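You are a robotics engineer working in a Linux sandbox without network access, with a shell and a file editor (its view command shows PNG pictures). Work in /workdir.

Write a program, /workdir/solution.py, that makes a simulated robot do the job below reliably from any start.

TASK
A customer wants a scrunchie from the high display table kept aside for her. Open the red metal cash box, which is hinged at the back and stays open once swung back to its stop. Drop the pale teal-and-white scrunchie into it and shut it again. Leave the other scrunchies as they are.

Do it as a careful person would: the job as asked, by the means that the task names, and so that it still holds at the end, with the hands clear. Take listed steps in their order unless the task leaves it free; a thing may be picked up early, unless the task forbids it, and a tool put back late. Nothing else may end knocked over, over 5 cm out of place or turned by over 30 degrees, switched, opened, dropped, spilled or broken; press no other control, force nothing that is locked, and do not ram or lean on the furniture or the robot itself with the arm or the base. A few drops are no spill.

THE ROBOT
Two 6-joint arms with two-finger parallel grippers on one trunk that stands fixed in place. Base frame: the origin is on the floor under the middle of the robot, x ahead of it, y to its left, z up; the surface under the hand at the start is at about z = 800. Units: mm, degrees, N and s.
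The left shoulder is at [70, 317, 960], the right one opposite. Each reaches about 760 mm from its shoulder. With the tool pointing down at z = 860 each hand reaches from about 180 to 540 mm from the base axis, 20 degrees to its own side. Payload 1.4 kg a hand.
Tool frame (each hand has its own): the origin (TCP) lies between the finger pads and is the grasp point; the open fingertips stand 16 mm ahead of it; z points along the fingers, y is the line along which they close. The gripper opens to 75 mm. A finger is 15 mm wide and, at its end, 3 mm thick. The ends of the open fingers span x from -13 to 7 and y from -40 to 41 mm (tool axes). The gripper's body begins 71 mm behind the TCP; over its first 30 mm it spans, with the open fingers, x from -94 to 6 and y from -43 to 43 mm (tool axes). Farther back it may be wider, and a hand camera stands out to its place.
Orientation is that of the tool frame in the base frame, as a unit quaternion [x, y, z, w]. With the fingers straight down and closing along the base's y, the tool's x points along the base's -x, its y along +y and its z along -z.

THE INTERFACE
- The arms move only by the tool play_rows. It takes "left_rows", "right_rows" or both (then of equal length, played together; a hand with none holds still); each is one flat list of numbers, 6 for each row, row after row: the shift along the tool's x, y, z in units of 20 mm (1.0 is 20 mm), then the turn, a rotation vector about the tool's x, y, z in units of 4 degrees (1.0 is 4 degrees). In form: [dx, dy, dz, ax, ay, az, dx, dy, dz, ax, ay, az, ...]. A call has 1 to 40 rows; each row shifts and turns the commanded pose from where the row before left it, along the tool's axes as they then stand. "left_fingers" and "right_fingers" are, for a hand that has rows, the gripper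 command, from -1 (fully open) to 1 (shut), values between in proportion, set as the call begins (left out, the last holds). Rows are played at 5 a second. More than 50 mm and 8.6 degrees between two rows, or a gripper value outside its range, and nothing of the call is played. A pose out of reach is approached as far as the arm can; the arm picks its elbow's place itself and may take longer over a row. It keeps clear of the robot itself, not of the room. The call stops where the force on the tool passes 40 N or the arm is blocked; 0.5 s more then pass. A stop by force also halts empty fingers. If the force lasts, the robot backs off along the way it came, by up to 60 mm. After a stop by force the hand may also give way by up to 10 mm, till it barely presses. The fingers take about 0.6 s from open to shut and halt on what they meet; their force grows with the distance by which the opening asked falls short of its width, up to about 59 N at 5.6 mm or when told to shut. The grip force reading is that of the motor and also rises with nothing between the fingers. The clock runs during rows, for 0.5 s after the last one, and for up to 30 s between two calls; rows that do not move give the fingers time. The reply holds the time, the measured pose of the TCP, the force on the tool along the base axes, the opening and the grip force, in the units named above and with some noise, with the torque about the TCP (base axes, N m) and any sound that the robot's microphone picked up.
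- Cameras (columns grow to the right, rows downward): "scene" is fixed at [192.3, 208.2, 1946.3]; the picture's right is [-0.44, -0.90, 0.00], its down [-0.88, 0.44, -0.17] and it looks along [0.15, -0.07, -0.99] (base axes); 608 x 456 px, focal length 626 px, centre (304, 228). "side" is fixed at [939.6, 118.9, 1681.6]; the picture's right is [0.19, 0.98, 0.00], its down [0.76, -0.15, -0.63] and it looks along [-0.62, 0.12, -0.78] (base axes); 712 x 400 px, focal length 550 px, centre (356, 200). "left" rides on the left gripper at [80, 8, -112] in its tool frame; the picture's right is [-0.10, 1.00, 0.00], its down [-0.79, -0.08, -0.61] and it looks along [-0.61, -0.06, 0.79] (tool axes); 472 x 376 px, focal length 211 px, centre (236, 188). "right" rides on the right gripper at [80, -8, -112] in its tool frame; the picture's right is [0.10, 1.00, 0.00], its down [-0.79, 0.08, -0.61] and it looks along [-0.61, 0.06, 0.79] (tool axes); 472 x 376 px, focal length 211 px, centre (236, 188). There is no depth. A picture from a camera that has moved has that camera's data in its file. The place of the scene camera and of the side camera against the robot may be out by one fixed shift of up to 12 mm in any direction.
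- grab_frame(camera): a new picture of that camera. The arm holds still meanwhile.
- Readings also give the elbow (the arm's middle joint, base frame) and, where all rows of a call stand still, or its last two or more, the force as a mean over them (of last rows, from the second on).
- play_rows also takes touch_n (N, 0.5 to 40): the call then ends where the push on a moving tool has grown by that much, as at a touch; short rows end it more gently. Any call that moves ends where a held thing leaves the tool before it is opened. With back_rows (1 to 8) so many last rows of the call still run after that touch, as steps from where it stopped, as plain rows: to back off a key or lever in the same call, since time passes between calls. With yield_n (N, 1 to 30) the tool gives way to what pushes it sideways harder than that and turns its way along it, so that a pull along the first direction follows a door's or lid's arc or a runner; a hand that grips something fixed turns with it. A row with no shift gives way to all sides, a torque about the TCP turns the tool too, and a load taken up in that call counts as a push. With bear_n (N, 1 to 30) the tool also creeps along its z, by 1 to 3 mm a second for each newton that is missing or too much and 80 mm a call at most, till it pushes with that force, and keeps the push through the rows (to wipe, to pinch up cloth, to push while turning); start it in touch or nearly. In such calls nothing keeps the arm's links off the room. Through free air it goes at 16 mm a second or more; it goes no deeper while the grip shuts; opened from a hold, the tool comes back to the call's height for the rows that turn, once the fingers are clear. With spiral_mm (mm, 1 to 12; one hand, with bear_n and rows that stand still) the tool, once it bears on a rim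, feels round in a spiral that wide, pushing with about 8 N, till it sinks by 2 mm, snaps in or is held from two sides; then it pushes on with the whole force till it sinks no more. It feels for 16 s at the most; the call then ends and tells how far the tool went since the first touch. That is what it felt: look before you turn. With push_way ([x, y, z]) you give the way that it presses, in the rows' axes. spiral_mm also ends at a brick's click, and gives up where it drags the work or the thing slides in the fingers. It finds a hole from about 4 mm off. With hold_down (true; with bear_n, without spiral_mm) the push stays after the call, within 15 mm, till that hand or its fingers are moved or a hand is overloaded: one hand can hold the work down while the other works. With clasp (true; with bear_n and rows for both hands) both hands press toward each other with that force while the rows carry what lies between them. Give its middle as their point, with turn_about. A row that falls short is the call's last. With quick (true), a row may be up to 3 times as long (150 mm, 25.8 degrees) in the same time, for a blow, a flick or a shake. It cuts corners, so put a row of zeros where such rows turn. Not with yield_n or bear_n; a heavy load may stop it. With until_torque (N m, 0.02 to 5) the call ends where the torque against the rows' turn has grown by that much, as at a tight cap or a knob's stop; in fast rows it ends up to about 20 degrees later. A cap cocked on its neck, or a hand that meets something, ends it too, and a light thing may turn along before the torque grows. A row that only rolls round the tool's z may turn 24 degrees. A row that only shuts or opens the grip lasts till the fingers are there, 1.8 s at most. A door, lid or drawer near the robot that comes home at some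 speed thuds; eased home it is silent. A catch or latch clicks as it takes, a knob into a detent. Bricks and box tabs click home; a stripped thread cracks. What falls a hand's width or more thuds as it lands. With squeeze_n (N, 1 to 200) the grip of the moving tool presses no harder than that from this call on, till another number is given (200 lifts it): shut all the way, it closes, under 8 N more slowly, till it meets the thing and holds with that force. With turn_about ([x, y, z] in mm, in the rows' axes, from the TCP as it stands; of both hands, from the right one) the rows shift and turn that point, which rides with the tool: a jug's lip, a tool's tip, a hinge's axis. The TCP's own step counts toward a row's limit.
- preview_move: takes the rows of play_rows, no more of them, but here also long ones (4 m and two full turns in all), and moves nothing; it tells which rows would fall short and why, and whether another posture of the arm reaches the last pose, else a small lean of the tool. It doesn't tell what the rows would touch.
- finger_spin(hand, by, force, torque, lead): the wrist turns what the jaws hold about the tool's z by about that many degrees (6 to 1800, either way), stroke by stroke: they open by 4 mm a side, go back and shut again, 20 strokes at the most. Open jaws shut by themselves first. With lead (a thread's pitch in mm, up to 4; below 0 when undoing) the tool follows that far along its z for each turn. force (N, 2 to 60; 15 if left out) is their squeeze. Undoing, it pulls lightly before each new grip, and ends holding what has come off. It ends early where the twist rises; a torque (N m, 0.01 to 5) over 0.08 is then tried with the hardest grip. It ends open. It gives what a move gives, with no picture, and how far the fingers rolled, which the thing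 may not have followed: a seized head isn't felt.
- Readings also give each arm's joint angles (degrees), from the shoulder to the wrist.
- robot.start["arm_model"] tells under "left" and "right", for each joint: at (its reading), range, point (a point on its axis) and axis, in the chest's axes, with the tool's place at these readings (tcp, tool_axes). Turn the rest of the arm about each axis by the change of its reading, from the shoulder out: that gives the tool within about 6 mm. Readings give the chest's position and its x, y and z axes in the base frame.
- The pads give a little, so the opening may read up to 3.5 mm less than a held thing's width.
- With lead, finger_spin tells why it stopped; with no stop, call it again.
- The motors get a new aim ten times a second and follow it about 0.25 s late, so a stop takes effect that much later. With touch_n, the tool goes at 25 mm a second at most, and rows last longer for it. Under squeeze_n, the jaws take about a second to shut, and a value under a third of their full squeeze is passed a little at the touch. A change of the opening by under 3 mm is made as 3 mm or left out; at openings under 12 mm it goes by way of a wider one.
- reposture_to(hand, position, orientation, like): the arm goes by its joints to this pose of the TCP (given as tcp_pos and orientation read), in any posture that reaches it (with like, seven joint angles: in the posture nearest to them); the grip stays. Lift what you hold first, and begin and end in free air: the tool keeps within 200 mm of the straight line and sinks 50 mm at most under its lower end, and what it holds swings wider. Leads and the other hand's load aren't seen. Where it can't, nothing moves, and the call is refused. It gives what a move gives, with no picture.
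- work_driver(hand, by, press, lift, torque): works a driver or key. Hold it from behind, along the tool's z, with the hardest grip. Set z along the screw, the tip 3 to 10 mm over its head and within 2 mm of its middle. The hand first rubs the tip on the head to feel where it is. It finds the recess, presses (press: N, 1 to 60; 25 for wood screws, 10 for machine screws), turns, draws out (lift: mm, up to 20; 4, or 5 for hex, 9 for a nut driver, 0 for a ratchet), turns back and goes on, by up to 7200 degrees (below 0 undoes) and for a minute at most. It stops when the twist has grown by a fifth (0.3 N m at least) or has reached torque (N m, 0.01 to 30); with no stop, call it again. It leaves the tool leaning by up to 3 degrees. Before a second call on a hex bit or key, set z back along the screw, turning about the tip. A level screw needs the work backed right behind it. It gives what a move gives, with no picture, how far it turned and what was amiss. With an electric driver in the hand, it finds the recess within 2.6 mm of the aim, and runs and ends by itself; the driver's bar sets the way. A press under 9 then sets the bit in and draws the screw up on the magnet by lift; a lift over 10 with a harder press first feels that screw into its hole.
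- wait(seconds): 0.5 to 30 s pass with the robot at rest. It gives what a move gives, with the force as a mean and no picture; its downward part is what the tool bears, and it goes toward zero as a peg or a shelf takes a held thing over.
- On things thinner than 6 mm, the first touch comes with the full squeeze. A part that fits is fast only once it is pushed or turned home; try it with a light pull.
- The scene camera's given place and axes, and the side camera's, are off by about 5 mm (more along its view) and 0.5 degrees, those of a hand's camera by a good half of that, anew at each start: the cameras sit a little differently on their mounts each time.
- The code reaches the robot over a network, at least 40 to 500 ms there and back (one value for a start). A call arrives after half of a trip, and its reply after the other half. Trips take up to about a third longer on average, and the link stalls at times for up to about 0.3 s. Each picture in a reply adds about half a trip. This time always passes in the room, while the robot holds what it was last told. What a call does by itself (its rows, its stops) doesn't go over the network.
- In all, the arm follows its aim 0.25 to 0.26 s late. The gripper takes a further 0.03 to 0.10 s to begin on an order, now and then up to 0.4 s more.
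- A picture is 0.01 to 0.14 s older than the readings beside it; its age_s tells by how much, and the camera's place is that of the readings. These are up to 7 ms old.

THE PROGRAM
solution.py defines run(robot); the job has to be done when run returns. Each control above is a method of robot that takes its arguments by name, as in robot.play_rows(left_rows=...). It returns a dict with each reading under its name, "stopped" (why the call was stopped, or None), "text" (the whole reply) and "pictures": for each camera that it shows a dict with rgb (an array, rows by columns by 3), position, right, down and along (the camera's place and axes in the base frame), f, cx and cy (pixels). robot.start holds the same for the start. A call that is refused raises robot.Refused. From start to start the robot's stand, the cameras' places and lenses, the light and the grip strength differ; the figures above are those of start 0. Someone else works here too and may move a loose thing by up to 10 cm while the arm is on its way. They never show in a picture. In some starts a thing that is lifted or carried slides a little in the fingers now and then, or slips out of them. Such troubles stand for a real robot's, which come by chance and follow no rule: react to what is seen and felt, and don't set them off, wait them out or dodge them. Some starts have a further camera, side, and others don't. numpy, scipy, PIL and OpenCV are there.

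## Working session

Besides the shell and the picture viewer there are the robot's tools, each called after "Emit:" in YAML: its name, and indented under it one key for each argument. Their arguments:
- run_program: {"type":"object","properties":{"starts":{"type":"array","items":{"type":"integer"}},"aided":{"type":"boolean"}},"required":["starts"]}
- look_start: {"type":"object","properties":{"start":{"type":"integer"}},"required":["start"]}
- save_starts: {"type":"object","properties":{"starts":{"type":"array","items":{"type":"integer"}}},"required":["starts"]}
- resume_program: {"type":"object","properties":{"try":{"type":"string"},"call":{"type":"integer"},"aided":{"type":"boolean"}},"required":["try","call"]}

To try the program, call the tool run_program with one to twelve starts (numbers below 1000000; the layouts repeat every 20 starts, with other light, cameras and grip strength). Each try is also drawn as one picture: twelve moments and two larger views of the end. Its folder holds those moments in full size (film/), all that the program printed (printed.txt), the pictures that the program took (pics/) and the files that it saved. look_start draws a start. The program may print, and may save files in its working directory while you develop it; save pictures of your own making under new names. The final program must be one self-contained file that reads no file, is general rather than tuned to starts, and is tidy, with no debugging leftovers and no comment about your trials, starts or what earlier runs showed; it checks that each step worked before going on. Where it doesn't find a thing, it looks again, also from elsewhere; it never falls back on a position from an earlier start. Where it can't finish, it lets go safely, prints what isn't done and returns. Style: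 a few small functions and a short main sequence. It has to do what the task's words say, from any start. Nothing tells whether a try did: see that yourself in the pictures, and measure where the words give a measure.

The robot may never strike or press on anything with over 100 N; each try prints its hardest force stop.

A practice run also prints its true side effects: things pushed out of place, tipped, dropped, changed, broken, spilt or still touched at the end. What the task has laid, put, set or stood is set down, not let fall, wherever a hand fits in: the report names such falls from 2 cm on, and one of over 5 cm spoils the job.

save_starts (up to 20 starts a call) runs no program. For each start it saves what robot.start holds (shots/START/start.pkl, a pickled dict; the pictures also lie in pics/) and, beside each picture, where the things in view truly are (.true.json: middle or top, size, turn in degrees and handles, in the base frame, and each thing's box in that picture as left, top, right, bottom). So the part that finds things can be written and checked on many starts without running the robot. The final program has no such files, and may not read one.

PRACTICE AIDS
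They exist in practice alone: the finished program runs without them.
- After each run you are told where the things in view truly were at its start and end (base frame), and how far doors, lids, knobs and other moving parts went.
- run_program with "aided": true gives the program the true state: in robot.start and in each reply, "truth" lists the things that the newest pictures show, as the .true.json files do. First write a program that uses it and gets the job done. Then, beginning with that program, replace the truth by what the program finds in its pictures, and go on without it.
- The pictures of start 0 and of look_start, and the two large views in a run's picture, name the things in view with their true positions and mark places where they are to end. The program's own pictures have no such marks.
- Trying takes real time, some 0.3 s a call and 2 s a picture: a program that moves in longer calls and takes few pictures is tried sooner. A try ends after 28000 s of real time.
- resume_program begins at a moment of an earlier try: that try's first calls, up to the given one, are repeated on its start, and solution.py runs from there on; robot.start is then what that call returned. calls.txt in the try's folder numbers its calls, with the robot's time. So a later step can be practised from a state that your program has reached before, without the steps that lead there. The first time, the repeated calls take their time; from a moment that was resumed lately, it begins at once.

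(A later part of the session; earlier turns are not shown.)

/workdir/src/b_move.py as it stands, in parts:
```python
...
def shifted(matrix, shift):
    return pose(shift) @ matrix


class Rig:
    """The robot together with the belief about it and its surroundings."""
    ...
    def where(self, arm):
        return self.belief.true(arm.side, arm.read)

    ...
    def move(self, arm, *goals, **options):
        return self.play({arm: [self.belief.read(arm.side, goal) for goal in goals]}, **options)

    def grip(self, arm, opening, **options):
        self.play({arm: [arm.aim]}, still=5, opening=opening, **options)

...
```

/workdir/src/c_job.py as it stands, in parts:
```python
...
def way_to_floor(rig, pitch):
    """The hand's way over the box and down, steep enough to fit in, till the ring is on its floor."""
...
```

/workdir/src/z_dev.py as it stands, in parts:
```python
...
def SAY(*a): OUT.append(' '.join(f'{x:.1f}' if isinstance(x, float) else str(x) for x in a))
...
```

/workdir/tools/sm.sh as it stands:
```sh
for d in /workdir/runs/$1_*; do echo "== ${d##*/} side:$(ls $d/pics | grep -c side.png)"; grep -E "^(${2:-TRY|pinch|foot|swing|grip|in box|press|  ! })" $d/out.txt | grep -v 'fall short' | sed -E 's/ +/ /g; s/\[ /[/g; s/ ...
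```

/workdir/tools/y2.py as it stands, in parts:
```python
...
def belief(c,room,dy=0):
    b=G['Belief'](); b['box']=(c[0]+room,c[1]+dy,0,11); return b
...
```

Emit:
run_program:
  starts: [6,27,14,12,37,39]
  aided: true

```text
start 6: the program ran to its end; ended at 193 s after 123 calls; force stops 0; side effects: none; picture: runs/071_start6/film.png
truly, at the start (base frame, mm): scrunchie middle [426.0, 403.0, 971.0], turned -10.0 degrees; cash box middle [386.0, 172.0, 826.0], turned -79.0 degrees; zip pouch middle [432.0, -236.0, 857.0], turned 100.0 degrees; shoe riser middle [444.0, -478.0, 828.0], turned 100.0 degrees; sneaker middle [445.0, -483.0, 904.0], turned 94.0 degrees; scrunchie middle [387.0, 432.0, 943.0], turned -110.0 degrees; scrunchie middle [418.0, 531.0, 943.0], turned -160.0 degrees; quilted handbag middle [414.0, -46.0, 880.0], turned 100.0 degrees; woven shoulder bag middle [365.0, -59.0, 1072.0], turned 100.0 degrees; pedestal tray middle [451.0, 463.0, 873.0], turned 100.0 degrees; scrunchie middle [456.0, 492.0, 971.0], turned -60.0 degrees; visor middle [618.0, -192.0, 836.0], turned 96.0 degrees; sneaker middle [585.0, -471.0, 848.0], turned 92.0 degrees; sweater on a hanger middle [85.0, 871.0, 941.0], turned 86.0 degrees; scrunchie middle [488.0, 398.0, 943.0], turned 100.0 degrees; scrunchie middle [514.0, 495.0, 943.0], turned 150.0 degrees
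truly, at the end (base frame, mm): scrunchie middle [392.0, 224.0, 817.0], turned -11.0 degrees; cash box middle [397.0, 176.0, 826.0], turned -75.0 degrees; scrunchie middle [387.0, 433.0, 943.0], turned -110.0 degrees; scrunchie middle [418.0, 531.0, 943.0], turned -160.0 degrees; woven shoulder bag middle [365.0, -59.0, 1072.0], turned 100.0 degrees; scrunchie middle [456.0, 492.0, 971.0], turned -60.0 degrees; pedestal tray middle [451.0, 463.0, 873.0], turned 100.0 degrees; zip pouch middle [432.0, -236.0, 857.0], turned 100.0 degrees; scrunchie middle [488.0, 398.0, 943.0], turned 100.0 degrees; scrunchie middle [514.0, 495.0, 943.0], turned 150.0 degrees; quilted handbag middle [415.0, -48.0, 880.0], turned 99.0 degrees; sneaker middle [445.0, -483.0, 904.0], turned 94.0 degrees; shoe riser middle [444.0, -478.0, 828.0], turned 100.0 degrees; trucker cap middle [414.0, -24.0, 1292.0], turned 110.0 degrees; cash box lid middle [395.0, 175.0, 876.0], turned to -0.0 degrees (shut 0.0, open 105.0); sweater on a hanger middle [85.0, 871.0, 941.0], turned 86.0 degrees
truly, parts that move: cash box lid turns from 0 (shut) to 105 (open) degrees: -0 at the start, -0 to 105 on the way, -0 at the end
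Done.

start 27: the program ran to its end; ended at 169 s after 108 calls; force stops 0; side effects: none; picture: runs/071_start27/film.png
truly, at the start (base frame, mm): scrunchie middle [497.0, 473.0, 971.0], turned -10.0 degrees; cash box middle [457.0, 243.0, 826.0], turned -79.0 degrees; shoe riser middle [514.0, -405.0, 828.0], turned 99.0 degrees; sneaker middle [515.0, -410.0, 904.0], turned 93.0 degrees; zip pouch middle [503.0, -165.0, 857.0], turned 100.0 degrees; sneaker middle [656.0, -400.0, 848.0], turned 92.0 degrees; scrunchie middle [458.0, 502.0, 943.0], turned -110.0 degrees; scrunchie middle [489.0, 601.0, 943.0], turned -160.0 degrees; sweater on a hanger middle [156.0, 942.0, 941.0], turned 86.0 degrees; quilted handbag middle [484.0, 25.0, 880.0], turned 100.0 degrees; sweater on a hanger middle [111.0, 945.0, 941.0], turned 86.0 degrees; visor middle [689.0, -121.0, 836.0], turned 96.0 degrees; pedestal tray middle [521.0, 534.0, 873.0], turned 100.0 degrees; woven shoulder bag middle [436.0, 11.0, 1072.0], turned 100.0 degrees; scrunchie middle [526.0, 563.0, 971.0], turned -60.0 degrees; sweater on a hanger middle [65.0, 949.0, 941.0], turned 86.0 degrees
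truly, at the end (base frame, mm): scrunchie middle [456.0, 288.0, 817.0], turned -14.0 degrees; cash box middle [456.0, 243.0, 826.0], turned -78.0 degrees; scrunchie middle [458.0, 503.0, 943.0], turned -110.0 degrees; scrunchie middle [489.0, 601.0, 943.0], turned -160.0 degrees; scrunchie middle [526.0, 563.0, 971.0], turned -60.0 degrees; pedestal tray middle [521.0, 534.0, 873.0], turned 100.0 degrees; woven shoulder bag middle [436.0, 11.0, 1072.0], turned 100.0 degrees; scrunchie middle [559.0, 469.0, 943.0], turned 100.0 degrees; cash box lid middle [454.0, 243.0, 876.0], turned to -0.0 degrees (shut 0.0, open 105.0); zip pouch middle [503.0, -165.0, 857.0], turned 100.0 degrees; sneaker middle [515.0, -410.0, 904.0], turned 93.0 degrees; shoe riser middle [514.0, -405.0, 828.0], turned 99.0 degrees; scrunchie middle [585.0, 565.0, 943.0], turned 150.0 degrees; quilted handbag middle [484.0, 25.0, 880.0], turned 100.0 degrees
truly, parts that move: cash box lid turns from 0 (shut) to 105 (open) degrees: -0 at the start, -0 to 105 on the way, -0 at the end
Done.

start 14: the program ran to its end; ended at 150 s after 99 calls; force stops 0; side effects: none; picture: runs/071_start14/film.png
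truly, at the start (base frame, mm): scrunchie middle [497.0, 473.0, 971.0], turned -10.0 degrees; cash box middle [457.0, 243.0, 826.0], turned -79.0 degrees; shoe riser middle [515.0, -407.0, 828.0], turned 100.0 degrees; sneaker middle [516.0, -412.0, 904.0], turned 94.0 degrees; zip pouch middle [503.0, -165.0, 857.0], turned 100.0 degrees; sneaker middle [656.0, -400.0, 848.0], turned 92.0 degrees; scrunchie middle [458.0, 502.0, 943.0], turned -110.0 degrees; scrunchie middle [489.0, 601.0, 943.0], turned -160.0 degrees; sweater on a hanger middle [156.0, 942.0, 941.0], turned 86.0 degrees; sweater on a hanger middle [111.0, 945.0, 941.0], turned 86.0 degrees; quilted handbag middle [484.0, 25.0, 880.0], turned 100.0 degrees; visor middle [689.0, -121.0, 836.0], turned 96.0 degrees; sweater on a hanger middle [65.0, 949.0, 941.0], turned 86.0 degrees; woven shoulder bag middle [436.0, 11.0, 1072.0], turned 100.0 degrees; pedestal tray middle [521.0, 534.0, 873.0], turned 100.0 degrees; scrunchie middle [526.0, 563.0, 971.0], turned -60.0 degrees
truly, at the end (base frame, mm): scrunchie middle [456.0, 296.0, 817.0], turned -4.0 degrees; cash box middle [456.0, 243.0, 827.0], turned -79.0 degrees; scrunchie middle [457.0, 502.0, 943.0], turned -110.0 degrees; scrunchie middle [489.0, 601.0, 943.0], turned -160.0 degrees; scrunchie middle [526.0, 563.0, 971.0], turned -60.0 degrees; woven shoulder bag middle [436.0, 11.0, 1072.0], turned 100.0 degrees; pedestal tray middle [521.0, 534.0, 873.0], turned 100.0 degrees; zip pouch middle [503.0, -165.0, 857.0], turned 100.0 degrees; scrunchie middle [558.0, 469.0, 943.0], turned 100.0 degrees; sneaker middle [516.0, -412.0, 904.0], turned 94.0 degrees; cash box lid middle [454.0, 243.0, 876.0], turned to -0.0 degrees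 (shut 0.0, open 105.0); shoe riser middle [515.0, -407.0, 828.0], turned 100.0 degrees; scrunchie middle [585.0, 565.0, 943.0], turned 150.0 degrees; quilted handbag middle [484.0, 25.0, 880.0], turned 100.0 degrees
truly, parts that move: cash box lid turns from 0 (shut) to 105 (open) degrees: -0 at the start, -0 to 105 on the way, -0 at the end
Done.

start 12: the program ran to its end; ended at 203 s after 134 calls; force stops 0; side effects: none; picture: runs/071_start12/film.png
truly, at the start (base frame, mm): scrunchie middle [497.0, 473.0, 971.0], turned -10.0 degrees; cash box middle [457.0, 243.0, 826.0], turned -79.0 degrees; shoe riser middle [515.0, -407.0, 828.0], turned 100.0 degrees; sneaker middle [516.0, -412.0, 904.0], turned 94.0 degrees; zip pouch middle [503.0, -165.0, 857.0], turned 100.0 degrees; sneaker middle [656.0, -400.0, 848.0], turned 92.0 degrees; scrunchie middle [458.0, 502.0, 943.0], turned -110.0 degrees; sweater on a hanger middle [156.0, 942.0, 941.0], turned 86.0 degrees; scrunchie middle [489.0, 601.0, 943.0], turned -160.0 degrees; sweater on a hanger middle [111.0, 945.0, 941.0], turned 86.0 degrees; quilted handbag middle [484.0, 25.0, 880.0], turned 100.0 degrees; visor middle [689.0, -121.0, 836.0], turned 96.0 degrees; woven shoulder bag middle [436.0, 11.0, 1072.0], turned 100.0 degrees; pedestal tray middle [521.0, 534.0, 873.0], turned 100.0 degrees; scrunchie middle [526.0, 563.0, 971.0], turned -60.0 degrees; buckle sandal middle [766.0, -423.0, 834.0], turned 112.0 degrees
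truly, at the end (base frame, mm): scrunchie middle [461.0, 299.0, 817.0], turned -5.0 degrees; cash box middle [461.0, 250.0, 827.0], turned -77.0 degrees; scrunchie middle [458.0, 502.0, 943.0], turned -110.0 degrees; scrunchie middle [489.0, 601.0, 943.0], turned -160.0 degrees; scrunchie middle [526.0, 563.0, 971.0], turned -60.0 degrees; pedestal tray middle [521.0, 534.0, 873.0], turned 100.0 degrees; woven shoulder bag middle [436.0, 11.0, 1072.0], turned 100.0 degrees; scrunchie middle [559.0, 469.0, 943.0], turned 101.0 degrees; cash box lid middle [459.0, 250.0, 876.0], turned to -0.0 degrees (shut 0.0, open 105.0); zip pouch middle [503.0, -165.0, 857.0], turned 100.0 degrees; sneaker middle [516.0, -412.0, 904.0], turned 94.0 degrees; scrunchie middle [585.0, 565.0, 943.0], turned 150.0 degrees; shoe riser middle [515.0, -407.0, 828.0], turned 100.0 degrees; quilted handbag middle [484.0, 25.0, 880.0], turned 100.0 degrees
truly, parts that move: cash box lid turns from 0 (shut) to 105 (open) degrees: -0 at the start, -0 to 105 on the way, -0 at the end
Done.

start 37: the program ran to its end; ended at 177 s after 111 calls; force stops 0; side effects: none; picture: runs/071_start37/film.png
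truly, at the start (base frame, mm): scrunchie middle [461.0, 438.0, 971.0], turned -10.0 degrees; cash box middle [422.0, 208.0, 826.0], turned -79.0 degrees; zip pouch middle [467.0, -201.0, 857.0], turned 100.0 degrees; shoe riser middle [479.0, -443.0, 828.0], turned 100.0 degrees; sneaker middle [480.0, -448.0, 904.0], turned 94.0 degrees; scrunchie middle [423.0, 467.0, 943.0], turned -110.0 degrees; scrunchie middle [454.0, 566.0, 943.0], turned -160.0 degrees; quilted handbag middle [449.0, -10.0, 880.0], turned 100.0 degrees; woven shoulder bag middle [401.0, -24.0, 1072.0], turned 100.0 degrees; pedestal tray middle [486.0, 498.0, 873.0], turned 100.0 degrees; scrunchie middle [491.0, 528.0, 971.0], turned -60.0 degrees; sneaker middle [620.0, -436.0, 848.0], turned 92.0 degrees; visor middle [654.0, -157.0, 836.0], turned 96.0 degrees; scrunchie middle [523.0, 434.0, 943.0], turned 100.0 degrees; sweater on a hanger middle [121.0, 907.0, 941.0], turned 86.0 degrees; sweater on a hanger middle [75.0, 910.0, 941.0], turned 86.0 degrees
truly, at the end (base frame, mm): scrunchie middle [418.0, 248.0, 817.0], turned -11.0 degrees; cash box middle [422.0, 207.0, 826.0], turned -78.0 degrees; scrunchie middle [423.0, 468.0, 943.0], turned -110.0 degrees; scrunchie middle [454.0, 566.0, 943.0], turned -160.0 degrees; scrunchie middle [491.0, 528.0, 971.0], turned -60.0 degrees; woven shoulder bag middle [401.0, -24.0, 1072.0], turned 100.0 degrees; pedestal tray middle [486.0, 498.0, 873.0], turned 100.0 degrees; scrunchie middle [524.0, 434.0, 943.0], turned 100.0 degrees; zip pouch middle [467.0, -201.0, 857.0], turned 100.0 degrees; scrunchie middle [550.0, 530.0, 943.0], turned 150.0 degrees; cash box lid middle [420.0, 206.0, 876.0], turned to -0.0 degrees (shut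 0.0, open 105.0); quilted handbag middle [449.0, -12.0, 880.0], turned 100.0 degrees; sneaker middle [480.0, -448.0, 904.0], turned 94.0 degrees; shoe riser middle [479.0, -443.0, 828.0], turned 100.0 degrees; trucker cap middle [450.0, 12.0, 1292.0], turned 110.0 degrees
truly, parts that move: cash box lid turns from 0 (shut) to 105 (open) degrees: -0 at the start, -0 to 105 on the way, -0 at the end
Done.

start 39: the program ran to its end; ended at 183 s after 125 calls; force stops 0; side effects: none; picture: runs/071_start39/film.png
truly, at the start (base frame, mm): scrunchie middle [461.0, 438.0, 971.0], turned -10.0 degrees; cash box middle [422.0, 208.0, 826.0], turned -79.0 degrees; zip pouch middle [467.0, -201.0, 857.0], turned 100.0 degrees; shoe riser middle [479.0, -443.0, 828.0], turned 100.0 degrees; sneaker middle [480.0, -448.0, 904.0], turned 94.0 degrees; scrunchie middle [423.0, 467.0, 943.0], turned -110.0 degrees; scrunchie middle [454.0, 566.0, 943.0], turned -160.0 degrees; quilted handbag middle [449.0, -10.0, 880.0], turned 100.0 degrees; woven shoulder bag middle [401.0, -24.0, 1072.0], turned 100.0 degrees; pedestal tray middle [486.0, 498.0, 873.0], turned 100.0 degrees; scrunchie middle [491.0, 528.0, 971.0], turned -60.0 degrees; sneaker middle [620.0, -436.0, 848.0], turned 92.0 degrees; sweater on a hanger middle [121.0, 907.0, 941.0], turned 86.0 degrees; visor middle [654.0, -157.0, 836.0], turned 96.0 degrees; sweater on a hanger middle [75.0, 910.0, 941.0], turned 86.0 degrees; scrunchie middle [523.0, 434.0, 943.0], turned 100.0 degrees
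truly, at the end (base frame, mm): scrunchie middle [419.0, 257.0, 817.0], turned -9.0 degrees; cash box middle [424.0, 207.0, 826.0], turned -79.0 degrees; scrunchie middle [422.0, 467.0, 943.0], turned -110.0 degrees; scrunchie middle [454.0, 566.0, 943.0], turned -160.0 degrees; scrunchie middle [491.0, 528.0, 971.0], turned -60.0 degrees; woven shoulder bag middle [401.0, -24.0, 1072.0], turned 100.0 degrees; pedestal tray middle [486.0, 498.0, 873.0], turned 100.0 degrees; zip pouch middle [467.0, -201.0, 857.0], turned 100.0 degrees; scrunchie middle [523.0, 434.0, 943.0], turned 100.0 degrees; scrunchie middle [550.0, 530.0, 943.0], turned 150.0 degrees; sneaker middle [480.0, -448.0, 904.0], turned 94.0 degrees; cash box lid middle [422.0, 207.0, 876.0], turned to -0.0 degrees (shut 0.0, open 105.0); shoe riser middle [479.0, -443.0, 828.0], turned 100.0 degrees; quilted handbag middle [449.0, -12.0, 880.0], turned 100.0 degrees; trucker cap middle [450.0, 12.0, 1292.0], turned 110.0 degrees
truly, parts that move: cash box lid turns from 0 (shut) to 105 (open) degrees: -0 at the start, -0 to 105 on the way, -0 at the end
Done.
```

```bash
cd /workdir; sh tools/sm.sh 071 "TRY|swing|grip|tipped|in box|press|  ! " 120; grep -l "leant" runs/0[5-7]*/out.txt; python3 tools/final.py; wc -l solution.py; grep -nE "SAY|SHOW|NOTE|TRUTH|open\(" solution.py | head; cp solution.py src/final_v19.py; cd src; for f in a_see b_move c_job; do cp $f.py ${f}_v19.py; done
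```

```text
== 071_start12 side:3
TRY open the cash box| ! 77 stopped in row 36 (left hand): the held thing left the tool; the commanded pose is now the measured |swing [78, 62, 54] l [102.6 4.2 221.4] F[-7.6 2.9 -3.9] w48.9 box [5.2 6.1 1. ] 2.0 0 lid 105.0|TRY put the teal scrunchie into it|grip 23.0|in box 0.188 0.001|TRY shut the cash box|tipped l [48. 57.3 180.9] F[5.2 -2.1 0.9] w62.4 box [5.5 5.9 1. ] 2.0 0 lid 56.2| ! 126 heard: click|
== 071_start14 side:3
TRY open the cash box|swing [78, 66, 54] l [107.8 -0.5 223.5] F[1.5 0.1 2.5] w69.7 box [-1. 0.2 1. ] 0.0 0 lid 98.9|TRY put the teal scrunchie into it|grip 22.1|in box 0.212 0.001|TRY shut the cash box|tipped l [48.5 58. 179.2] F[5.8 -0.6 1.7] w61.6 box [-1. 0.2 1. ] 0.0 0 lid 74.4| ! 93 heard: click|
== 071_start27 side:3
TRY open the cash box|swing [78, 66, 54] l [110.2 1.7 223.9] F[2.9 -0.2 3.2] w69.6 box [0.2 1. 1. ] 1.0 0 lid 98.9|TRY put the teal scrunchie into it|grip 21.0|in box 0.163 0.001|TRY shut the cash box|tipped l [51.3 57.8 181.2] F[6. -0.5 1.5] w62.3 box [0.2 1. 1. ] 1.0 0 lid 74.1| ! 102 heard: click|
== 071_start37 side:3
TRY open the cash box| ! 42 right hand OOR: row 38 (row 38: joint 4 at its end (1 is at the shoulder); short by 15.0 mm and 4.0 |swing [78, 70, 62] l [115.2 3.2 221. ] F[-5.8 3. -1.8] w69.8 box [-0.2 -1. 1. ] 1.0 0 lid 100.1|TRY put the teal scrunchie into it|grip 22.8|in box 0.210 0.001|TRY shut the cash box|tipped l [47. 58.2 181.1] F[4. -0.7 0.1] w62.4 box [-0.2 -1. 1. ] 1.0 0 lid 73.5| ! 105 heard: click|
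== 071_start39 side:3
TRY open the cash box|swing [78, 70, 62] l [120.4 -0.2 222. ] F[-2.8 0.8 -0.3] w69.8 box [1.8 -1.4 1. ] 0.0 0 lid 102.9|TRY put the teal scrunchie into it|grip 21.1|in box 0.180 0.001|TRY shut the cash box|tipped l [46.4 58. 179. ] F[5.8 -0.7 1.9] w62.6 box [1.8 -1.3 1. ] 0.0 0 lid 61.1| ! 119 heard: click|
== 071_start6 side:3
TRY open the cash box| ! 69 stopped in row 37 (left hand): the held thing left the tool; the commanded pose is now the measured |swing [78, 70, 62] l [116.8 1.8 219.8] F[1. -0.5 1.3] w49.9 box [14.5 1.2 1. ] 3.0 0 lid 105.0|TRY put the teal scrunchie into it|grip 19.9|in box 0.126 0.001|TRY shut the cash box|tipped l [50.5 55.3 183. ] F[4.7 -1.8 1.7] w61.8 box [14.5 0.7 1. ] 3.0 0 lid 76.6| ! 117 heard: click|
runs/068_start55/out.txt
runs/068_start75/out.txt
never used: {'run'}
undefined: set()
lines 1123 long: []
1123 solution.py
676:def box_is_open(rig):
869:def swing_open(rig):
891:    if box_is_open(rig):
897:            swing_open(rig)
902:    return box_is_open(rig)
995:    return (sight_box(rig) or box_is_open(rig)) and holds_scrunchie(rig)
1034:    return box_is_open(rig) and scrunchie_in_box(rig)
1094:    if box_is_open(rig):
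1096:        if box_is_open(rig):
1100:        box_is_open(rig)
```

```bash
cd /workdir; cat src/a_see.py src/b_move.py src/c_job.py | diff - solution.py | grep -v "^[0-9-]" | cut -c1-150; python3 -m pyflakes solution.py 2>&1 | head
```

```text
<             before = arm.read
<             SAY('restate', arm.side, (arm.read - before)[:3, 3], turn_of(inv(before) @ arm.read))
<     NOTE("box", view, fitted, BOX_PARTS, redness, score, [f'{f[0] + f[2]:.2f}+{lid_agrees(view, f[1]):.2f}' for f in fits], share)
<     NOTE("scrunchie", view, fitted, SCRUNCHIE_PARTS, paleness, score, shift, 0)
<     NOTE("scrunchie", view, fitted, SCRUNCHIE_PARTS, paleness, score, ' '.join(f'{f[0]:.2f}' for f in fits), quality)
<     NOTE("box", view, guess, LOCK_PARTS, plainness, score, shift, share)
<         SAY('servo', error @ rig.belief.box()[:3, :3], lead)
<     SAY('pinch', rig.hand.width, apply(inv(rig.belief.box()) @ rig.where(rig.hand), PIVOT))
<     free = holds_lip(rig) and rig.look().shade(rig.belief, Belief.box, lock, redness) > 0.8
<     SAY('foot', free, TRUTH.get('cash box lid', {}).get('now'))
<     return free
>     return holds_lip(rig) and rig.look().shade(rig.belief, Belief.box, lock, redness) > 0.8
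<         SHOW(rig, f'tilt {error}')
<     SHOW(rig, f'stem3 {pitch}')
<         SHOW(rig, f'pull {push} {lift:.1f} {norm((helper.aim - helper.read)[:3, 3]):.0f}')
<     SHOW(rig, f'pull end')
<         SHOW(rig, f'slide {off[:2, 3]} {apply(off, HINGE)[1]:.1f}')
<     SHOW(rig, f'swing {steepest}')
<         SAY('down', (goal(0) - rig.where(hand))[:3, 3] @ goal(0)[:3, :3], hand.force)
<         SAY('grip', hand.width)
<     SHOW(rig, 'laid')
<     SAY('in box', f'{floor:.3f} {rim:.3f}')
<         SAY('pitch', pitch)
<     SHOW(rig, f'caged {top} {middle}')
<     SHOW(rig, 'tipped')
<     SHOW(rig, 'low')
<     SHOW(rig, 'down')
<             SHOW(rig, f'press {force}')
<             if not any(SAY('TRY', name) or step(rig) for _ in range(5)):
>             if not any(step(rig) for _ in range(5)):
<     SHOW(rig, 'end')
python3.13: No module named pyflakes
```

Emit:
run_program:
  starts: [56,57,58,59,60,61,62,63]

```text
start 56: the program ran to its end; ended at 176 s after 105 calls; force stops 0; side effects: none; picture: runs/072_start56/film.png
truly, at the start (base frame, mm): scrunchie middle [461.0, 438.0, 971.0], turned -10.0 degrees; cash box middle [422.0, 208.0, 826.0], turned -79.0 degrees; zip pouch middle [467.0, -201.0, 857.0], turned 100.0 degrees; shoe riser middle [479.0, -443.0, 828.0], turned 100.0 degrees; sneaker middle [480.0, -448.0, 904.0], turned 94.0 degrees; scrunchie middle [423.0, 467.0, 943.0], turned -110.0 degrees; scrunchie middle [454.0, 566.0, 943.0], turned -160.0 degrees; quilted handbag middle [449.0, -10.0, 880.0], turned 100.0 degrees; woven shoulder bag middle [401.0, -24.0, 1072.0], turned 100.0 degrees; pedestal tray middle [486.0, 498.0, 873.0], turned 100.0 degrees; scrunchie middle [491.0, 528.0, 971.0], turned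 -60.0 degrees; sneaker middle [620.0, -436.0, 848.0], turned 92.0 degrees; sweater on a hanger middle [121.0, 907.0, 941.0], turned 86.0 degrees; visor middle [654.0, -157.0, 836.0], turned 96.0 degrees; sweater on a hanger middle [75.0, 910.0, 941.0], turned 86.0 degrees; scrunchie middle [523.0, 434.0, 943.0], turned 100.0 degrees
truly, at the end (base frame, mm): scrunchie middle [429.0, 258.0, 817.0], turned -7.0 degrees; cash box middle [433.0, 207.0, 827.0], turned -77.0 degrees; scrunchie middle [422.0, 467.0, 943.0], turned -110.0 degrees; scrunchie middle [454.0, 566.0, 943.0], turned -160.0 degrees; scrunchie middle [491.0, 528.0, 971.0], turned -60.0 degrees; woven shoulder bag middle [401.0, -24.0, 1072.0], turned 100.0 degrees; pedestal tray middle [486.0, 498.0, 873.0], turned 100.0 degrees; zip pouch middle [467.0, -201.0, 857.0], turned 100.0 degrees; scrunchie middle [523.0, 434.0, 943.0], turned 100.0 degrees; scrunchie middle [550.0, 530.0, 943.0], turned 150.0 degrees; sneaker middle [480.0, -448.0, 904.0], turned 94.0 degrees; shoe riser middle [479.0, -443.0, 828.0], turned 100.0 degrees; cash box lid middle [431.0, 207.0, 876.0], turned to -0.0 degrees (shut 0.0, open 105.0); quilted handbag middle [450.0, -14.0, 880.0], turned 100.0 degrees; trucker cap middle [450.0, 12.0, 1292.0], turned 110.0 degrees
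truly, parts that move: cash box lid turns from 0 (shut) to 105 (open) degrees: -0 at the start, -0 to 105 on the way, -0 at the end
Done.

start 57: the program ran to its end; ended at 188 s after 109 calls; force stops 0; side effects: none; picture: runs/072_start57/film.png
truly, at the start (base frame, mm): scrunchie middle [461.0, 438.0, 971.0], turned -10.0 degrees; cash box middle [422.0, 208.0, 826.0], turned -79.0 degrees; zip pouch middle [467.0, -201.0, 857.0], turned 100.0 degrees; shoe riser middle [479.0, -443.0, 828.0], turned 100.0 degrees; sneaker middle [480.0, -448.0, 904.0], turned 94.0 degrees; scrunchie middle [423.0, 467.0, 943.0], turned -110.0 degrees; scrunchie middle [454.0, 566.0, 943.0], turned -160.0 degrees; quilted handbag middle [449.0, -10.0, 880.0], turned 100.0 degrees; pedestal tray middle [486.0, 498.0, 873.0], turned 100.0 degrees; woven shoulder bag middle [401.0, -24.0, 1072.0], turned 100.0 degrees; scrunchie middle [491.0, 528.0, 971.0], turned -60.0 degrees; sneaker middle [620.0, -436.0, 848.0], turned 92.0 degrees; visor middle [654.0, -157.0, 836.0], turned 96.0 degrees; sweater on a hanger middle [121.0, 907.0, 941.0], turned 86.0 degrees; scrunchie middle [523.0, 434.0, 943.0], turned 100.0 degrees; sweater on a hanger middle [75.0, 910.0, 941.0], turned 86.0 degrees
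truly, at the end (base frame, mm): scrunchie middle [432.0, 253.0, 817.0], turned -11.0 degrees; cash box middle [437.0, 211.0, 827.0], turned -76.0 degrees; scrunchie middle [422.0, 467.0, 943.0], turned -110.0 degrees; scrunchie middle [454.0, 566.0, 943.0], turned -160.0 degrees; scrunchie middle [491.0, 528.0, 971.0], turned -60.0 degrees; pedestal tray middle [486.0, 498.0, 873.0], turned 100.0 degrees; woven shoulder bag middle [401.0, -24.0, 1072.0], turned 100.0 degrees; scrunchie middle [523.0, 434.0, 943.0], turned 100.0 degrees; zip pouch middle [467.0, -201.0, 857.0], turned 100.0 degrees; scrunchie middle [550.0, 530.0, 943.0], turned 150.0 degrees; cash box lid middle [434.0, 210.0, 876.0], turned to -0.0 degrees (shut 0.0, open 105.0); sneaker middle [480.0, -448.0, 904.0], turned 94.0 degrees; quilted handbag middle [449.0, -12.0, 880.0], turned 100.0 degrees; shoe riser middle [479.0, -443.0, 828.0], turned 100.0 degrees; trucker cap middle [450.0, 12.0, 1292.0], turned 110.0 degrees
truly, parts that move: cash box lid turns from 0 (shut) to 105 (open) degrees: -0 at the start, -0 to 105 on the way, -0 at the end
Done.

start 58: the program ran to its end; ended at 174 s after 112 calls; force stops 0; side effects: none; picture: runs/072_start58/film.png
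truly, at the start (base frame, mm): scrunchie middle [459.0, 440.0, 971.0], turned -12.0 degrees; cash box middle [422.0, 208.0, 826.0], turned -79.0 degrees; zip pouch middle [467.0, -201.0, 857.0], turned 100.0 degrees; shoe riser middle [479.0, -443.0, 828.0], turned 100.0 degrees; sneaker middle [480.0, -448.0, 904.0], turned 94.0 degrees; scrunchie middle [421.0, 470.0, 943.0], turned -112.0 degrees; scrunchie middle [455.0, 568.0, 943.0], turned -161.0 degrees; pedestal tray middle [486.0, 500.0, 873.0], turned 98.0 degrees; quilted handbag middle [449.0, -10.0, 880.0], turned 100.0 degrees; woven shoulder bag middle [401.0, -24.0, 1072.0], turned 100.0 degrees; scrunchie middle [491.0, 529.0, 971.0], turned -62.0 degrees; sneaker middle [620.0, -436.0, 848.0], turned 92.0 degrees; scrunchie middle [521.0, 434.0, 943.0], turned 98.0 degrees; visor middle [654.0, -157.0, 836.0], turned 96.0 degrees; scrunchie middle [550.0, 529.0, 943.0], turned 149.0 degrees; sweater on a hanger middle [121.0, 907.0, 941.0], turned 86.0 degrees
truly, at the end (base frame, mm): scrunchie middle [433.0, 250.0, 817.0], turned -20.0 degrees; cash box middle [433.0, 209.0, 826.0], turned -80.0 degrees; scrunchie middle [422.0, 477.0, 943.0], turned -110.0 degrees; scrunchie middle [455.0, 568.0, 943.0], turned -161.0 degrees; scrunchie middle [492.0, 531.0, 971.0], turned -60.0 degrees; woven shoulder bag middle [401.0, -24.0, 1072.0], turned 100.0 degrees; pedestal tray middle [486.0, 500.0, 873.0], turned 98.0 degrees; scrunchie middle [525.0, 432.0, 943.0], turned 96.0 degrees; zip pouch middle [467.0, -201.0, 857.0], turned 100.0 degrees; scrunchie middle [550.0, 529.0, 943.0], turned 149.0 degrees; cash box lid middle [431.0, 208.0, 876.0], turned to -0.0 degrees (shut 0.0, open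 105.0); sneaker middle [480.0, -448.0, 904.0], turned 94.0 degrees; shoe riser middle [479.0, -443.0, 828.0], turned 100.0 degrees; quilted handbag middle [450.0, -13.0, 880.0], turned 101.0 degrees; trucker cap middle [450.0, 12.0, 1292.0], turned 110.0 degrees
truly, parts that move: cash box lid turns from 0 (shut) to 105 (open) degrees: -0 at the start, -0 to 105 on the way, -0 at the end
Done.

start 59: the program ran to its end; ended at 201 s after 110 calls; force stops 0; side effects: none; picture: runs/072_start59/film.png
truly, at the start (base frame, mm): scrunchie middle [461.0, 438.0, 971.0], turned -10.0 degrees; cash box middle [422.0, 208.0, 826.0], turned -79.0 degrees; zip pouch middle [467.0, -201.0, 857.0], turned 100.0 degrees; shoe riser middle [479.0, -443.0, 828.0], turned 100.0 degrees; sneaker middle [480.0, -448.0, 904.0], turned 94.0 degrees; scrunchie middle [423.0, 467.0, 943.0], turned -110.0 degrees; scrunchie middle [454.0, 566.0, 943.0], turned -160.0 degrees; quilted handbag middle [449.0, -10.0, 880.0], turned 100.0 degrees; woven shoulder bag middle [401.0, -24.0, 1072.0], turned 100.0 degrees; pedestal tray middle [486.0, 498.0, 873.0], turned 100.0 degrees; scrunchie middle [491.0, 528.0, 971.0], turned -60.0 degrees; sneaker middle [620.0, -436.0, 848.0], turned 92.0 degrees; sweater on a hanger middle [121.0, 907.0, 941.0], turned 86.0 degrees; visor middle [654.0, -157.0, 836.0], turned 96.0 degrees; sweater on a hanger middle [75.0, 910.0, 941.0], turned 86.0 degrees; scrunchie middle [523.0, 434.0, 943.0], turned 100.0 degrees
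truly, at the end (base frame, mm): scrunchie middle [426.0, 262.0, 817.0], turned -6.0 degrees; cash box middle [431.0, 209.0, 826.0], turned -77.0 degrees; scrunchie middle [422.0, 467.0, 943.0], turned -110.0 degrees; scrunchie middle [454.0, 566.0, 943.0], turned -160.0 degrees; scrunchie middle [491.0, 528.0, 971.0], turned -60.0 degrees; woven shoulder bag middle [401.0, -24.0, 1072.0], turned 100.0 degrees; pedestal tray middle [486.0, 498.0, 873.0], turned 100.0 degrees; scrunchie middle [523.0, 434.0, 943.0], turned 100.0 degrees; zip pouch middle [467.0, -201.0, 857.0], turned 100.0 degrees; scrunchie middle [550.0, 530.0, 943.0], turned 150.0 degrees; sneaker middle [480.0, -448.0, 904.0], turned 94.0 degrees; cash box lid middle [429.0, 208.0, 876.0], turned to -0.0 degrees (shut 0.0, open 105.0); shoe riser middle [479.0, -443.0, 828.0], turned 100.0 degrees; quilted handbag middle [449.0, -12.0, 880.0], turned 100.0 degrees; trucker cap middle [450.0, 12.0, 1292.0], turned 110.0 degrees
truly, parts that move: cash box lid turns from 0 (shut) to 105 (open) degrees: -0 at the start, -0 to 105 on the way, -0 at the end
Done.

start 60: the program ran to its end; ended at 201 s after 120 calls; force stops 0; side effects: none; picture: runs/072_start60/film.png
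truly, at the start (base frame, mm): scrunchie middle [426.0, 403.0, 971.0], turned -10.0 degrees; cash box middle [386.0, 172.0, 826.0], turned -79.0 degrees; zip pouch middle [432.0, -236.0, 857.0], turned 100.0 degrees; shoe riser middle [444.0, -478.0, 828.0], turned 100.0 degrees; sneaker middle [445.0, -483.0, 904.0], turned 94.0 degrees; scrunchie middle [387.0, 432.0, 943.0], turned -110.0 degrees; scrunchie middle [418.0, 531.0, 943.0], turned -160.0 degrees; quilted handbag middle [414.0, -46.0, 880.0], turned 100.0 degrees; woven shoulder bag middle [365.0, -59.0, 1072.0], turned 100.0 degrees; pedestal tray middle [451.0, 463.0, 873.0], turned 100.0 degrees; scrunchie middle [456.0, 492.0, 971.0], turned -60.0 degrees; visor middle [618.0, -192.0, 836.0], turned 96.0 degrees; sneaker middle [585.0, -471.0, 848.0], turned 92.0 degrees; sweater on a hanger middle [85.0, 871.0, 941.0], turned 86.0 degrees; sweater on a hanger middle [40.0, 875.0, 941.0], turned 86.0 degrees; scrunchie middle [488.0, 398.0, 943.0], turned 100.0 degrees
truly, at the end (base frame, mm): scrunchie middle [394.0, 222.0, 817.0], turned -8.0 degrees; cash box middle [397.0, 172.0, 826.0], turned -79.0 degrees; scrunchie middle [387.0, 432.0, 943.0], turned -110.0 degrees; scrunchie middle [418.0, 531.0, 943.0], turned -160.0 degrees; scrunchie middle [456.0, 492.0, 971.0], turned -60.0 degrees; woven shoulder bag middle [365.0, -59.0, 1072.0], turned 100.0 degrees; pedestal tray middle [451.0, 463.0, 873.0], turned 100.0 degrees; zip pouch middle [432.0, -236.0, 857.0], turned 100.0 degrees; scrunchie middle [488.0, 399.0, 943.0], turned 100.0 degrees; scrunchie middle [514.0, 495.0, 943.0], turned 150.0 degrees; quilted handbag middle [414.0, -48.0, 880.0], turned 100.0 degrees; sneaker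 middle [445.0, -483.0, 904.0], turned 94.0 degrees; shoe riser middle [444.0, -478.0, 828.0], turned 100.0 degrees; cash box lid middle [395.0, 172.0, 876.0], turned to -0.0 degrees (shut 0.0, open 105.0); trucker cap middle [414.0, -24.0, 1292.0], turned 110.0 degrees; sweater on a hanger middle [85.0, 871.0, 941.0], turned 86.0 degrees
truly, parts that move: cash box lid turns from 0 (shut) to 105 (open) degrees: -0 at the start, -0 to 105 on the way, -0 at the end
Done.

start 61: the program ran to its end; ended at 188 s after 134 calls; force stops 0; side effects: none; picture: runs/072_start61/film.png
truly, at the start (base frame, mm): scrunchie middle [497.0, 473.0, 971.0], turned -10.0 degrees; cash box middle [457.0, 243.0, 826.0], turned -79.0 degrees; shoe riser middle [515.0, -407.0, 828.0], turned 100.0 degrees; sneaker middle [516.0, -412.0, 904.0], turned 94.0 degrees; zip pouch middle [503.0, -165.0, 857.0], turned 100.0 degrees; sneaker middle [656.0, -400.0, 848.0], turned 92.0 degrees; scrunchie middle [458.0, 502.0, 943.0], turned -110.0 degrees; sweater on a hanger middle [156.0, 942.0, 941.0], turned 86.0 degrees; scrunchie middle [489.0, 601.0, 943.0], turned -160.0 degrees; sweater on a hanger middle [111.0, 945.0, 941.0], turned 86.0 degrees; quilted handbag middle [484.0, 25.0, 880.0], turned 100.0 degrees; sweater on a hanger middle [65.0, 949.0, 941.0], turned 86.0 degrees; visor middle [689.0, -121.0, 836.0], turned 96.0 degrees; woven shoulder bag middle [436.0, 11.0, 1072.0], turned 100.0 degrees; pedestal tray middle [521.0, 534.0, 873.0], turned 100.0 degrees; sweater on a hanger middle [20.0, 952.0, 941.0], turned 86.0 degrees
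truly, at the end (base frame, mm): scrunchie middle [451.0, 303.0, 817.0], turned 0.0 degrees; cash box middle [455.0, 253.0, 827.0], turned -77.0 degrees; scrunchie middle [457.0, 503.0, 943.0], turned -110.0 degrees; scrunchie middle [489.0, 601.0, 943.0], turned -160.0 degrees; scrunchie middle [526.0, 563.0, 971.0], turned -60.0 degrees; woven shoulder bag middle [436.0, 11.0, 1072.0], turned 100.0 degrees; pedestal tray middle [521.0, 534.0, 873.0], turned 100.0 degrees; zip pouch middle [503.0, -165.0, 857.0], turned 100.0 degrees; scrunchie middle [559.0, 469.0, 943.0], turned 100.0 degrees; cash box lid middle [453.0, 253.0, 876.0], turned to -0.0 degrees (shut 0.0, open 105.0); sneaker middle [516.0, -412.0, 904.0], turned 94.0 degrees; shoe riser middle [515.0, -407.0, 828.0], turned 100.0 degrees; scrunchie middle [585.0, 565.0, 943.0], turned 150.0 degrees; quilted handbag middle [484.0, 25.0, 880.0], turned 100.0 degrees
truly, parts that move: cash box lid turns from 0 (shut) to 105 (open) degrees: -0 at the start, -0 to 105 on the way, -0 at the end
Done.

start 62: the program ran to its end; ended at 179 s after 112 calls; force stops 0; side effects: none; picture: runs/072_start62/film.png
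truly, at the start (base frame, mm): scrunchie middle [461.0, 438.0, 971.0], turned -10.0 degrees; cash box middle [422.0, 208.0, 826.0], turned -79.0 degrees; zip pouch middle [467.0, -201.0, 857.0], turned 100.0 degrees; shoe riser middle [479.0, -443.0, 828.0], turned 100.0 degrees; sneaker middle [480.0, -448.0, 904.0], turned 94.0 degrees; scrunchie middle [423.0, 467.0, 943.0], turned -110.0 degrees; scrunchie middle [454.0, 566.0, 943.0], turned -160.0 degrees; quilted handbag middle [449.0, -10.0, 880.0], turned 100.0 degrees; woven shoulder bag middle [401.0, -24.0, 1072.0], turned 100.0 degrees; pedestal tray middle [486.0, 498.0, 873.0], turned 100.0 degrees; scrunchie middle [491.0, 528.0, 971.0], turned -60.0 degrees; sneaker middle [620.0, -436.0, 848.0], turned 92.0 degrees; sweater on a hanger middle [121.0, 907.0, 941.0], turned 86.0 degrees; visor middle [654.0, -157.0, 836.0], turned 96.0 degrees; sweater on a hanger middle [75.0, 910.0, 941.0], turned 86.0 degrees; scrunchie middle [523.0, 434.0, 943.0], turned 100.0 degrees
truly, at the end (base frame, mm): scrunchie middle [428.0, 257.0, 817.0], turned -14.0 degrees; cash box middle [428.0, 210.0, 827.0], turned -78.0 degrees; scrunchie middle [422.0, 467.0, 943.0], turned -110.0 degrees; scrunchie middle [454.0, 566.0, 943.0], turned -160.0 degrees; scrunchie middle [491.0, 528.0, 971.0], turned -60.0 degrees; woven shoulder bag middle [401.0, -24.0, 1072.0], turned 100.0 degrees; pedestal tray middle [486.0, 498.0, 873.0], turned 100.0 degrees; zip pouch middle [467.0, -201.0, 857.0], turned 100.0 degrees; scrunchie middle [524.0, 434.0, 943.0], turned 100.0 degrees; scrunchie middle [550.0, 530.0, 943.0], turned 150.0 degrees; sneaker middle [480.0, -448.0, 904.0], turned 94.0 degrees; cash box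 lid middle [426.0, 209.0, 876.0], turned to -0.0 degrees (shut 0.0, open 105.0); quilted handbag middle [449.0, -10.0, 880.0], turned 100.0 degrees; shoe riser middle [479.0, -443.0, 828.0], turned 100.0 degrees; trucker cap middle [450.0, 12.0, 1292.0], turned 110.0 degrees
truly, parts that move: cash box lid turns from 0 (shut) to 105 (open) degrees: -0 at the start, -0 to 105 on the way, -0 at the end
Done.

start 63: the program ran to its end; ended at 197 s after 121 calls; force stops 0; side effects: none; picture: runs/072_start63/film.png
truly, at the start (base frame, mm): scrunchie middle [426.0, 403.0, 971.0], turned -10.0 degrees; cash box middle [386.0, 172.0, 826.0], turned -79.0 degrees; zip pouch middle [432.0, -236.0, 857.0], turned 100.0 degrees; shoe riser middle [444.0, -478.0, 828.0], turned 100.0 degrees; sneaker middle [445.0, -483.0, 904.0], turned 94.0 degrees; scrunchie middle [387.0, 432.0, 943.0], turned -110.0 degrees; scrunchie middle [418.0, 531.0, 943.0], turned -160.0 degrees; quilted handbag middle [414.0, -46.0, 880.0], turned 100.0 degrees; woven shoulder bag middle [365.0, -59.0, 1072.0], turned 100.0 degrees; pedestal tray middle [451.0, 463.0, 873.0], turned 100.0 degrees; scrunchie middle [456.0, 492.0, 971.0], turned -60.0 degrees; visor middle [618.0, -192.0, 836.0], turned 96.0 degrees; sneaker middle [585.0, -471.0, 848.0], turned 92.0 degrees; scrunchie middle [488.0, 398.0, 943.0], turned 100.0 degrees; scrunchie middle [514.0, 495.0, 943.0], turned 150.0 degrees; sweater on a hanger middle [85.0, 871.0, 941.0], turned 86.0 degrees
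truly, at the end (base frame, mm): scrunchie middle [388.0, 214.0, 817.0], turned -18.0 degrees; cash box middle [383.0, 170.0, 827.0], turned -77.0 degrees; scrunchie middle [387.0, 432.0, 943.0], turned -110.0 degrees; scrunchie middle [418.0, 531.0, 943.0], turned -160.0 degrees; scrunchie middle [458.0, 496.0, 971.0], turned -57.0 degrees; woven shoulder bag middle [365.0, -59.0, 1072.0], turned 100.0 degrees; pedestal tray middle [451.0, 463.0, 873.0], turned 100.0 degrees; zip pouch middle [432.0, -236.0, 857.0], turned 100.0 degrees; scrunchie middle [489.0, 398.0, 943.0], turned 100.0 degrees; scrunchie middle [514.0, 495.0, 943.0], turned 150.0 degrees; quilted handbag middle [414.0, -49.0, 880.0], turned 100.0 degrees; sneaker middle [445.0, -483.0, 904.0], turned 94.0 degrees; cash box lid middle [381.0, 170.0, 876.0], turned to -0.0 degrees (shut 0.0, open 105.0); shoe riser middle [444.0, -478.0, 828.0], turned 100.0 degrees; trucker cap middle [414.0, -24.0, 1292.0], turned 110.0 degrees; sunglasses middle [563.0, 419.0, 826.0], turned 82.0 degrees
truly, parts that move: cash box lid turns from 0 (shut) to 105 (open) degrees: -0 at the start, -0 to 105 on the way, -0 at the end
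Done.
```

```bash
cd /workdir; cat mkx.sh; cat src/x_drop.py src/x_exp.py; ls runs | tail -60 | cut -c1-3 | uniq | tr '\n' ' '; for r in 057 059 060 061 062 063 065 066 067; do sh tools/sm.sh $r "TRY put|DROP|grip|in box" 60 2>/dev/null | cut -c1-260; done
```

```text
cd /workdir/src; cat a_see.py b_move.py c_job.py x_exp.py z_dev.py > ../solution.py; python3 -c "import ast;ast.parse(open('../solution.py').read())"


DROPS = []
plain_carry = carry_scrunchie
def carry_scrunchie(rig, pitch):
    if DROPS: return plain_carry(rig, pitch)
    DROPS.append(1)
    rng = np.random.default_rng(int(abs(rig.robot.start['pictures']['scene']['position'][0]) * 10))
    a, b = rig.where(rig.left), in_box(rig.belief, (20, 130, 240), 0, pitch)
    f = rng.uniform(-0.3, 1.5); g = shifted(a, (b - a)[:3, 3] * max(f, 0) + (0, 0, 150 * min(f, 0)))
    rig.move(rig.left, g, step=20); rig.grip(rig.left, 40); rig.grip(rig.left, 0, squeeze_n=20)
    SAY('DROP', round(f, 2)); print('drop at', round(f, 2))
    return plain_carry(rig, pitch)
plain_init = Rig.__init__
def init(self, robot):
    plain_init(self, robot)
    if int(abs(robot.start['pictures']['scene']['position'][1]) * 10) % 2: self.fixed = ['scene']
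    print(self.fixed)
Rig.__init__ = init


DROPS = []
plain_carry = carry_scrunchie
def carry_scrunchie(rig, pitch):
    if DROPS: return plain_carry(rig, pitch)
    DROPS.append(1)
    rng = np.random.default_rng(int(abs(rig.robot.start['pictures']['scene']['position'][0]) * 10))
    a, b = rig.where(rig.left), in_box(rig.belief, (20, 130, 240), 0, pitch)
    f = rng.uniform(-0.3, 1.5); g = shifted(a, (b - a)[:3, 3] * max(f, 0) + (0, 0, 150 * min(f, 0)))
    rig.move(rig.left, g, step=20); rig.grip(rig.left, 40); rig.grip(rig.left, 0, squeeze_n=20)
    SAY('DROP', round(f, 2)); print('drop at', round(f, 2))
    return plain_carry(rig, pitch)
plain_init = Rig.__init__
def init(self, robot):
    plain_init(self, robot)
    if int(abs(robot.start['pictures']['scene']['position'][1]) * 10) % 2: self.fixed = ['scene']
    print(self.fixed)
Rig.__init__ = init
057 058 059 060 061 062 063 064 068 069 070 071 072 == 057_start0 side:1

== 059_start10 side:1
TRY put the teal scrunchie into it|
== 059_start2 side:1
TRY put the teal scrunchie into it|grip 21.3|in box 0.194 0.001|
== 059_start3 side:1
TRY put the teal scrunchie into it|grip 19.9|in box 0.198 0.001|
== 060_start0 side:7
TRY put the teal scrunchie into it|grip 19.2|DROP 1.1|in box 0.000 0.001|TRY put the teal scrunchie into it|grip 0.2|in box 0.000 0.001|TRY put the teal scrunchie into it|in box 0.000 0.001|TRY put the teal scrunchie into it|in box 0.000 0.001|TRY put the teal
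== 060_start13 side:1
TRY put the teal scrunchie into it|grip 24.7|DROP 1.4|in box 0.064 0.219|TRY put the teal scrunchie into it|in box 0.065 0.223|TRY put the teal scrunchie into it|in box 0.070 0.218|TRY put the teal scrunchie into it|in box 0.053 0.230|TRY put the teal scrunchi
== 060_start14 side:1
TRY put the teal scrunchie into it|grip 21.6|DROP 1.3|in box 0.000 0.001|TRY put the teal scrunchie into it|grip 17.2|in box 0.184 0.001|
== 060_start7 side:1
TRY put the teal scrunchie into it|grip 21.8|DROP 0.6|in box 0.000 0.001|TRY put the teal scrunchie into it|in box 0.000 0.001|TRY put the teal scrunchie into it|in box 0.000 0.001|TRY put the teal scrunchie into it|in box 0.000 0.001|TRY put the teal scrunchi
== 060_start8 side:1
TRY put the teal scrunchie into it|grip 21.8|DROP 0.8|in box 0.000 0.001|TRY put the teal scrunchie into it|in box 0.000 0.001|TRY put the teal scrunchie into it|in box 0.000 0.001|TRY put the teal scrunchie into it|in box 0.000 0.001|TRY put the teal scrunchi
== 060_start9 side:4
TRY put the teal scrunchie into it|grip 20.1|DROP 0.8|in box 0.000 0.001|TRY put the teal scrunchie into it|grip 17.4|in box 0.197 0.001|
== 061_start0 side:4
TRY put the teal scrunchie into it|grip 17.3|DROP 1.1|in box 0.000 0.001|TRY put the teal scrunchie into it|grip 21.4|in box 0.107 0.001|
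== 061_start13 side:1
TRY put the teal scrunchie into it|grip 22.0|DROP 1.4|in box 0.124 0.001|
== 061_start14 side:1
TRY put the teal scrunchie into it|grip 20.5|DROP 1.3|in box 0.000 0.001|TRY put the teal scrunchie into it|in box 0.000 0.001|TRY put the teal scrunchie into it|in box 0.000 0.001|TRY put the teal scrunchie into it|grip 19.3|in box 0.186 0.001|
== 061_start7 side:1
TRY put the teal scrunchie into it|grip 19.6|DROP 0.6|in box 0.000 0.001|TRY put the teal scrunchie into it|grip 15.9|in box 0.175 0.001|
== 061_start8 side:1
TRY put the teal scrunchie into it|grip 20.5|DROP 0.8|in box 0.000 0.001|TRY put the teal scrunchie into it|grip 22.4|in box 0.165 0.001|
== 062_start0 side:4
TRY put the teal scrunchie into it|grip 20.4|DROP 1.1|in box 0.037 0.128|TRY put the teal scrunchie into it|grip 19.7|in box 0.060 0.001|
== 062_start14 side:1
TRY put the teal scrunchie into it|grip 19.3|DROP 1.3|in box 0.000 0.001|TRY put the teal scrunchie into it|grip 29.7|in box 0.000 0.001|TRY put the teal scrunchie into it|grip 0.0|in box 0.000 0.001|TRY put the teal scrunchie into it|grip 38.2|in box 0.000 0.
== 062_start30 side:1
TRY put the teal scrunchie into it|grip 19.7|DROP 1.2|in box 0.014 0.096|TRY put the teal scrunchie into it|grip 19.0|in box 0.089 0.001|
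== 062_start41 side:1
TRY put the teal scrunchie into it|grip 22.1|DROP 0.6|in box 0.000 0.001|TRY put the teal scrunchie into it|grip 22.8|in box 0.243 0.001|
== 062_start8 side:1
TRY put the teal scrunchie into it|grip 19.8|DROP 0.8|in box 0.000 0.001|TRY put the teal scrunchie into it|grip 15.5|in box 0.160 0.001|
== 063_start10 side:1
TRY put the teal scrunchie into it|grip 19.1|DROP 1.4|in box 0.000 0.001|TRY put the teal scrunchie into it|in box 0.000 0.001|TRY put the teal scrunchie into it|in box 0.000 0.001|TRY put the teal scrunchie into it|in box 0.000 0.001|TRY put the teal scrunchi
== 063_start14 side:1
TRY put the teal scrunchie into it|grip 20.7|DROP 1.3|in box 0.000 0.001|TRY put the teal scrunchie into it|grip 17.2|in box 0.160 0.001|
== 065_* side:0

== 066_* side:0

== 067_* side:0
```

```bash
cd /workdir; cat > src/x_exp.py <<'E'


DONE = set()
def RNG(rig): return np.random.default_rng(int(abs(rig.robot.start['pictures']['scene']['position'][0]) * 10) + len(DONE))
plain_carry = carry_scrunchie
def carry_scrunchie(rig, pitch):
    if 'drop' in DONE: return plain_carry(rig, pitch)
    DONE.add('drop')
    a, b = rig.where(rig.hand), way_to_floor(rig, pitch)[0]
    f = RNG(rig).uniform(-0.3, 1.0); g = shifted(a, (b - a)[:3, 3] * max(f, 0) + (0, 0, 150 * min(f, 0)))
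    rig.move(rig.hand, g, step=20); rig.grip(rig.hand, 40); rig.grip(rig.hand, 0, squeeze_n=20)
    SAY('DROP', f'{f:.2f}'); print('drop at', round(f, 2))
    return plain_carry(rig, pitch)
plain_survey = survey
def survey(rig, name, *a):
    plain_survey(rig, name, *a)
    if name not in DONE:
        DONE.add(name); w = RNG(rig).uniform(0, 6.28); d = 90 * np.array([np.cos(w), np.sin(w)])
        key = 'box' if name == 'cash box' else 'scrunchie'; v = rig.belief[key]; v[:2] += d; rig.belief[key] = v
        SAY('MOVED', name, d)
plain_init = Rig.__init__
def init(self, robot):
    plain_init(self, robot); self.fixed = ['scene']
Rig.__init__ = init
E
sh mkx.sh
```

```text
(no output)
```

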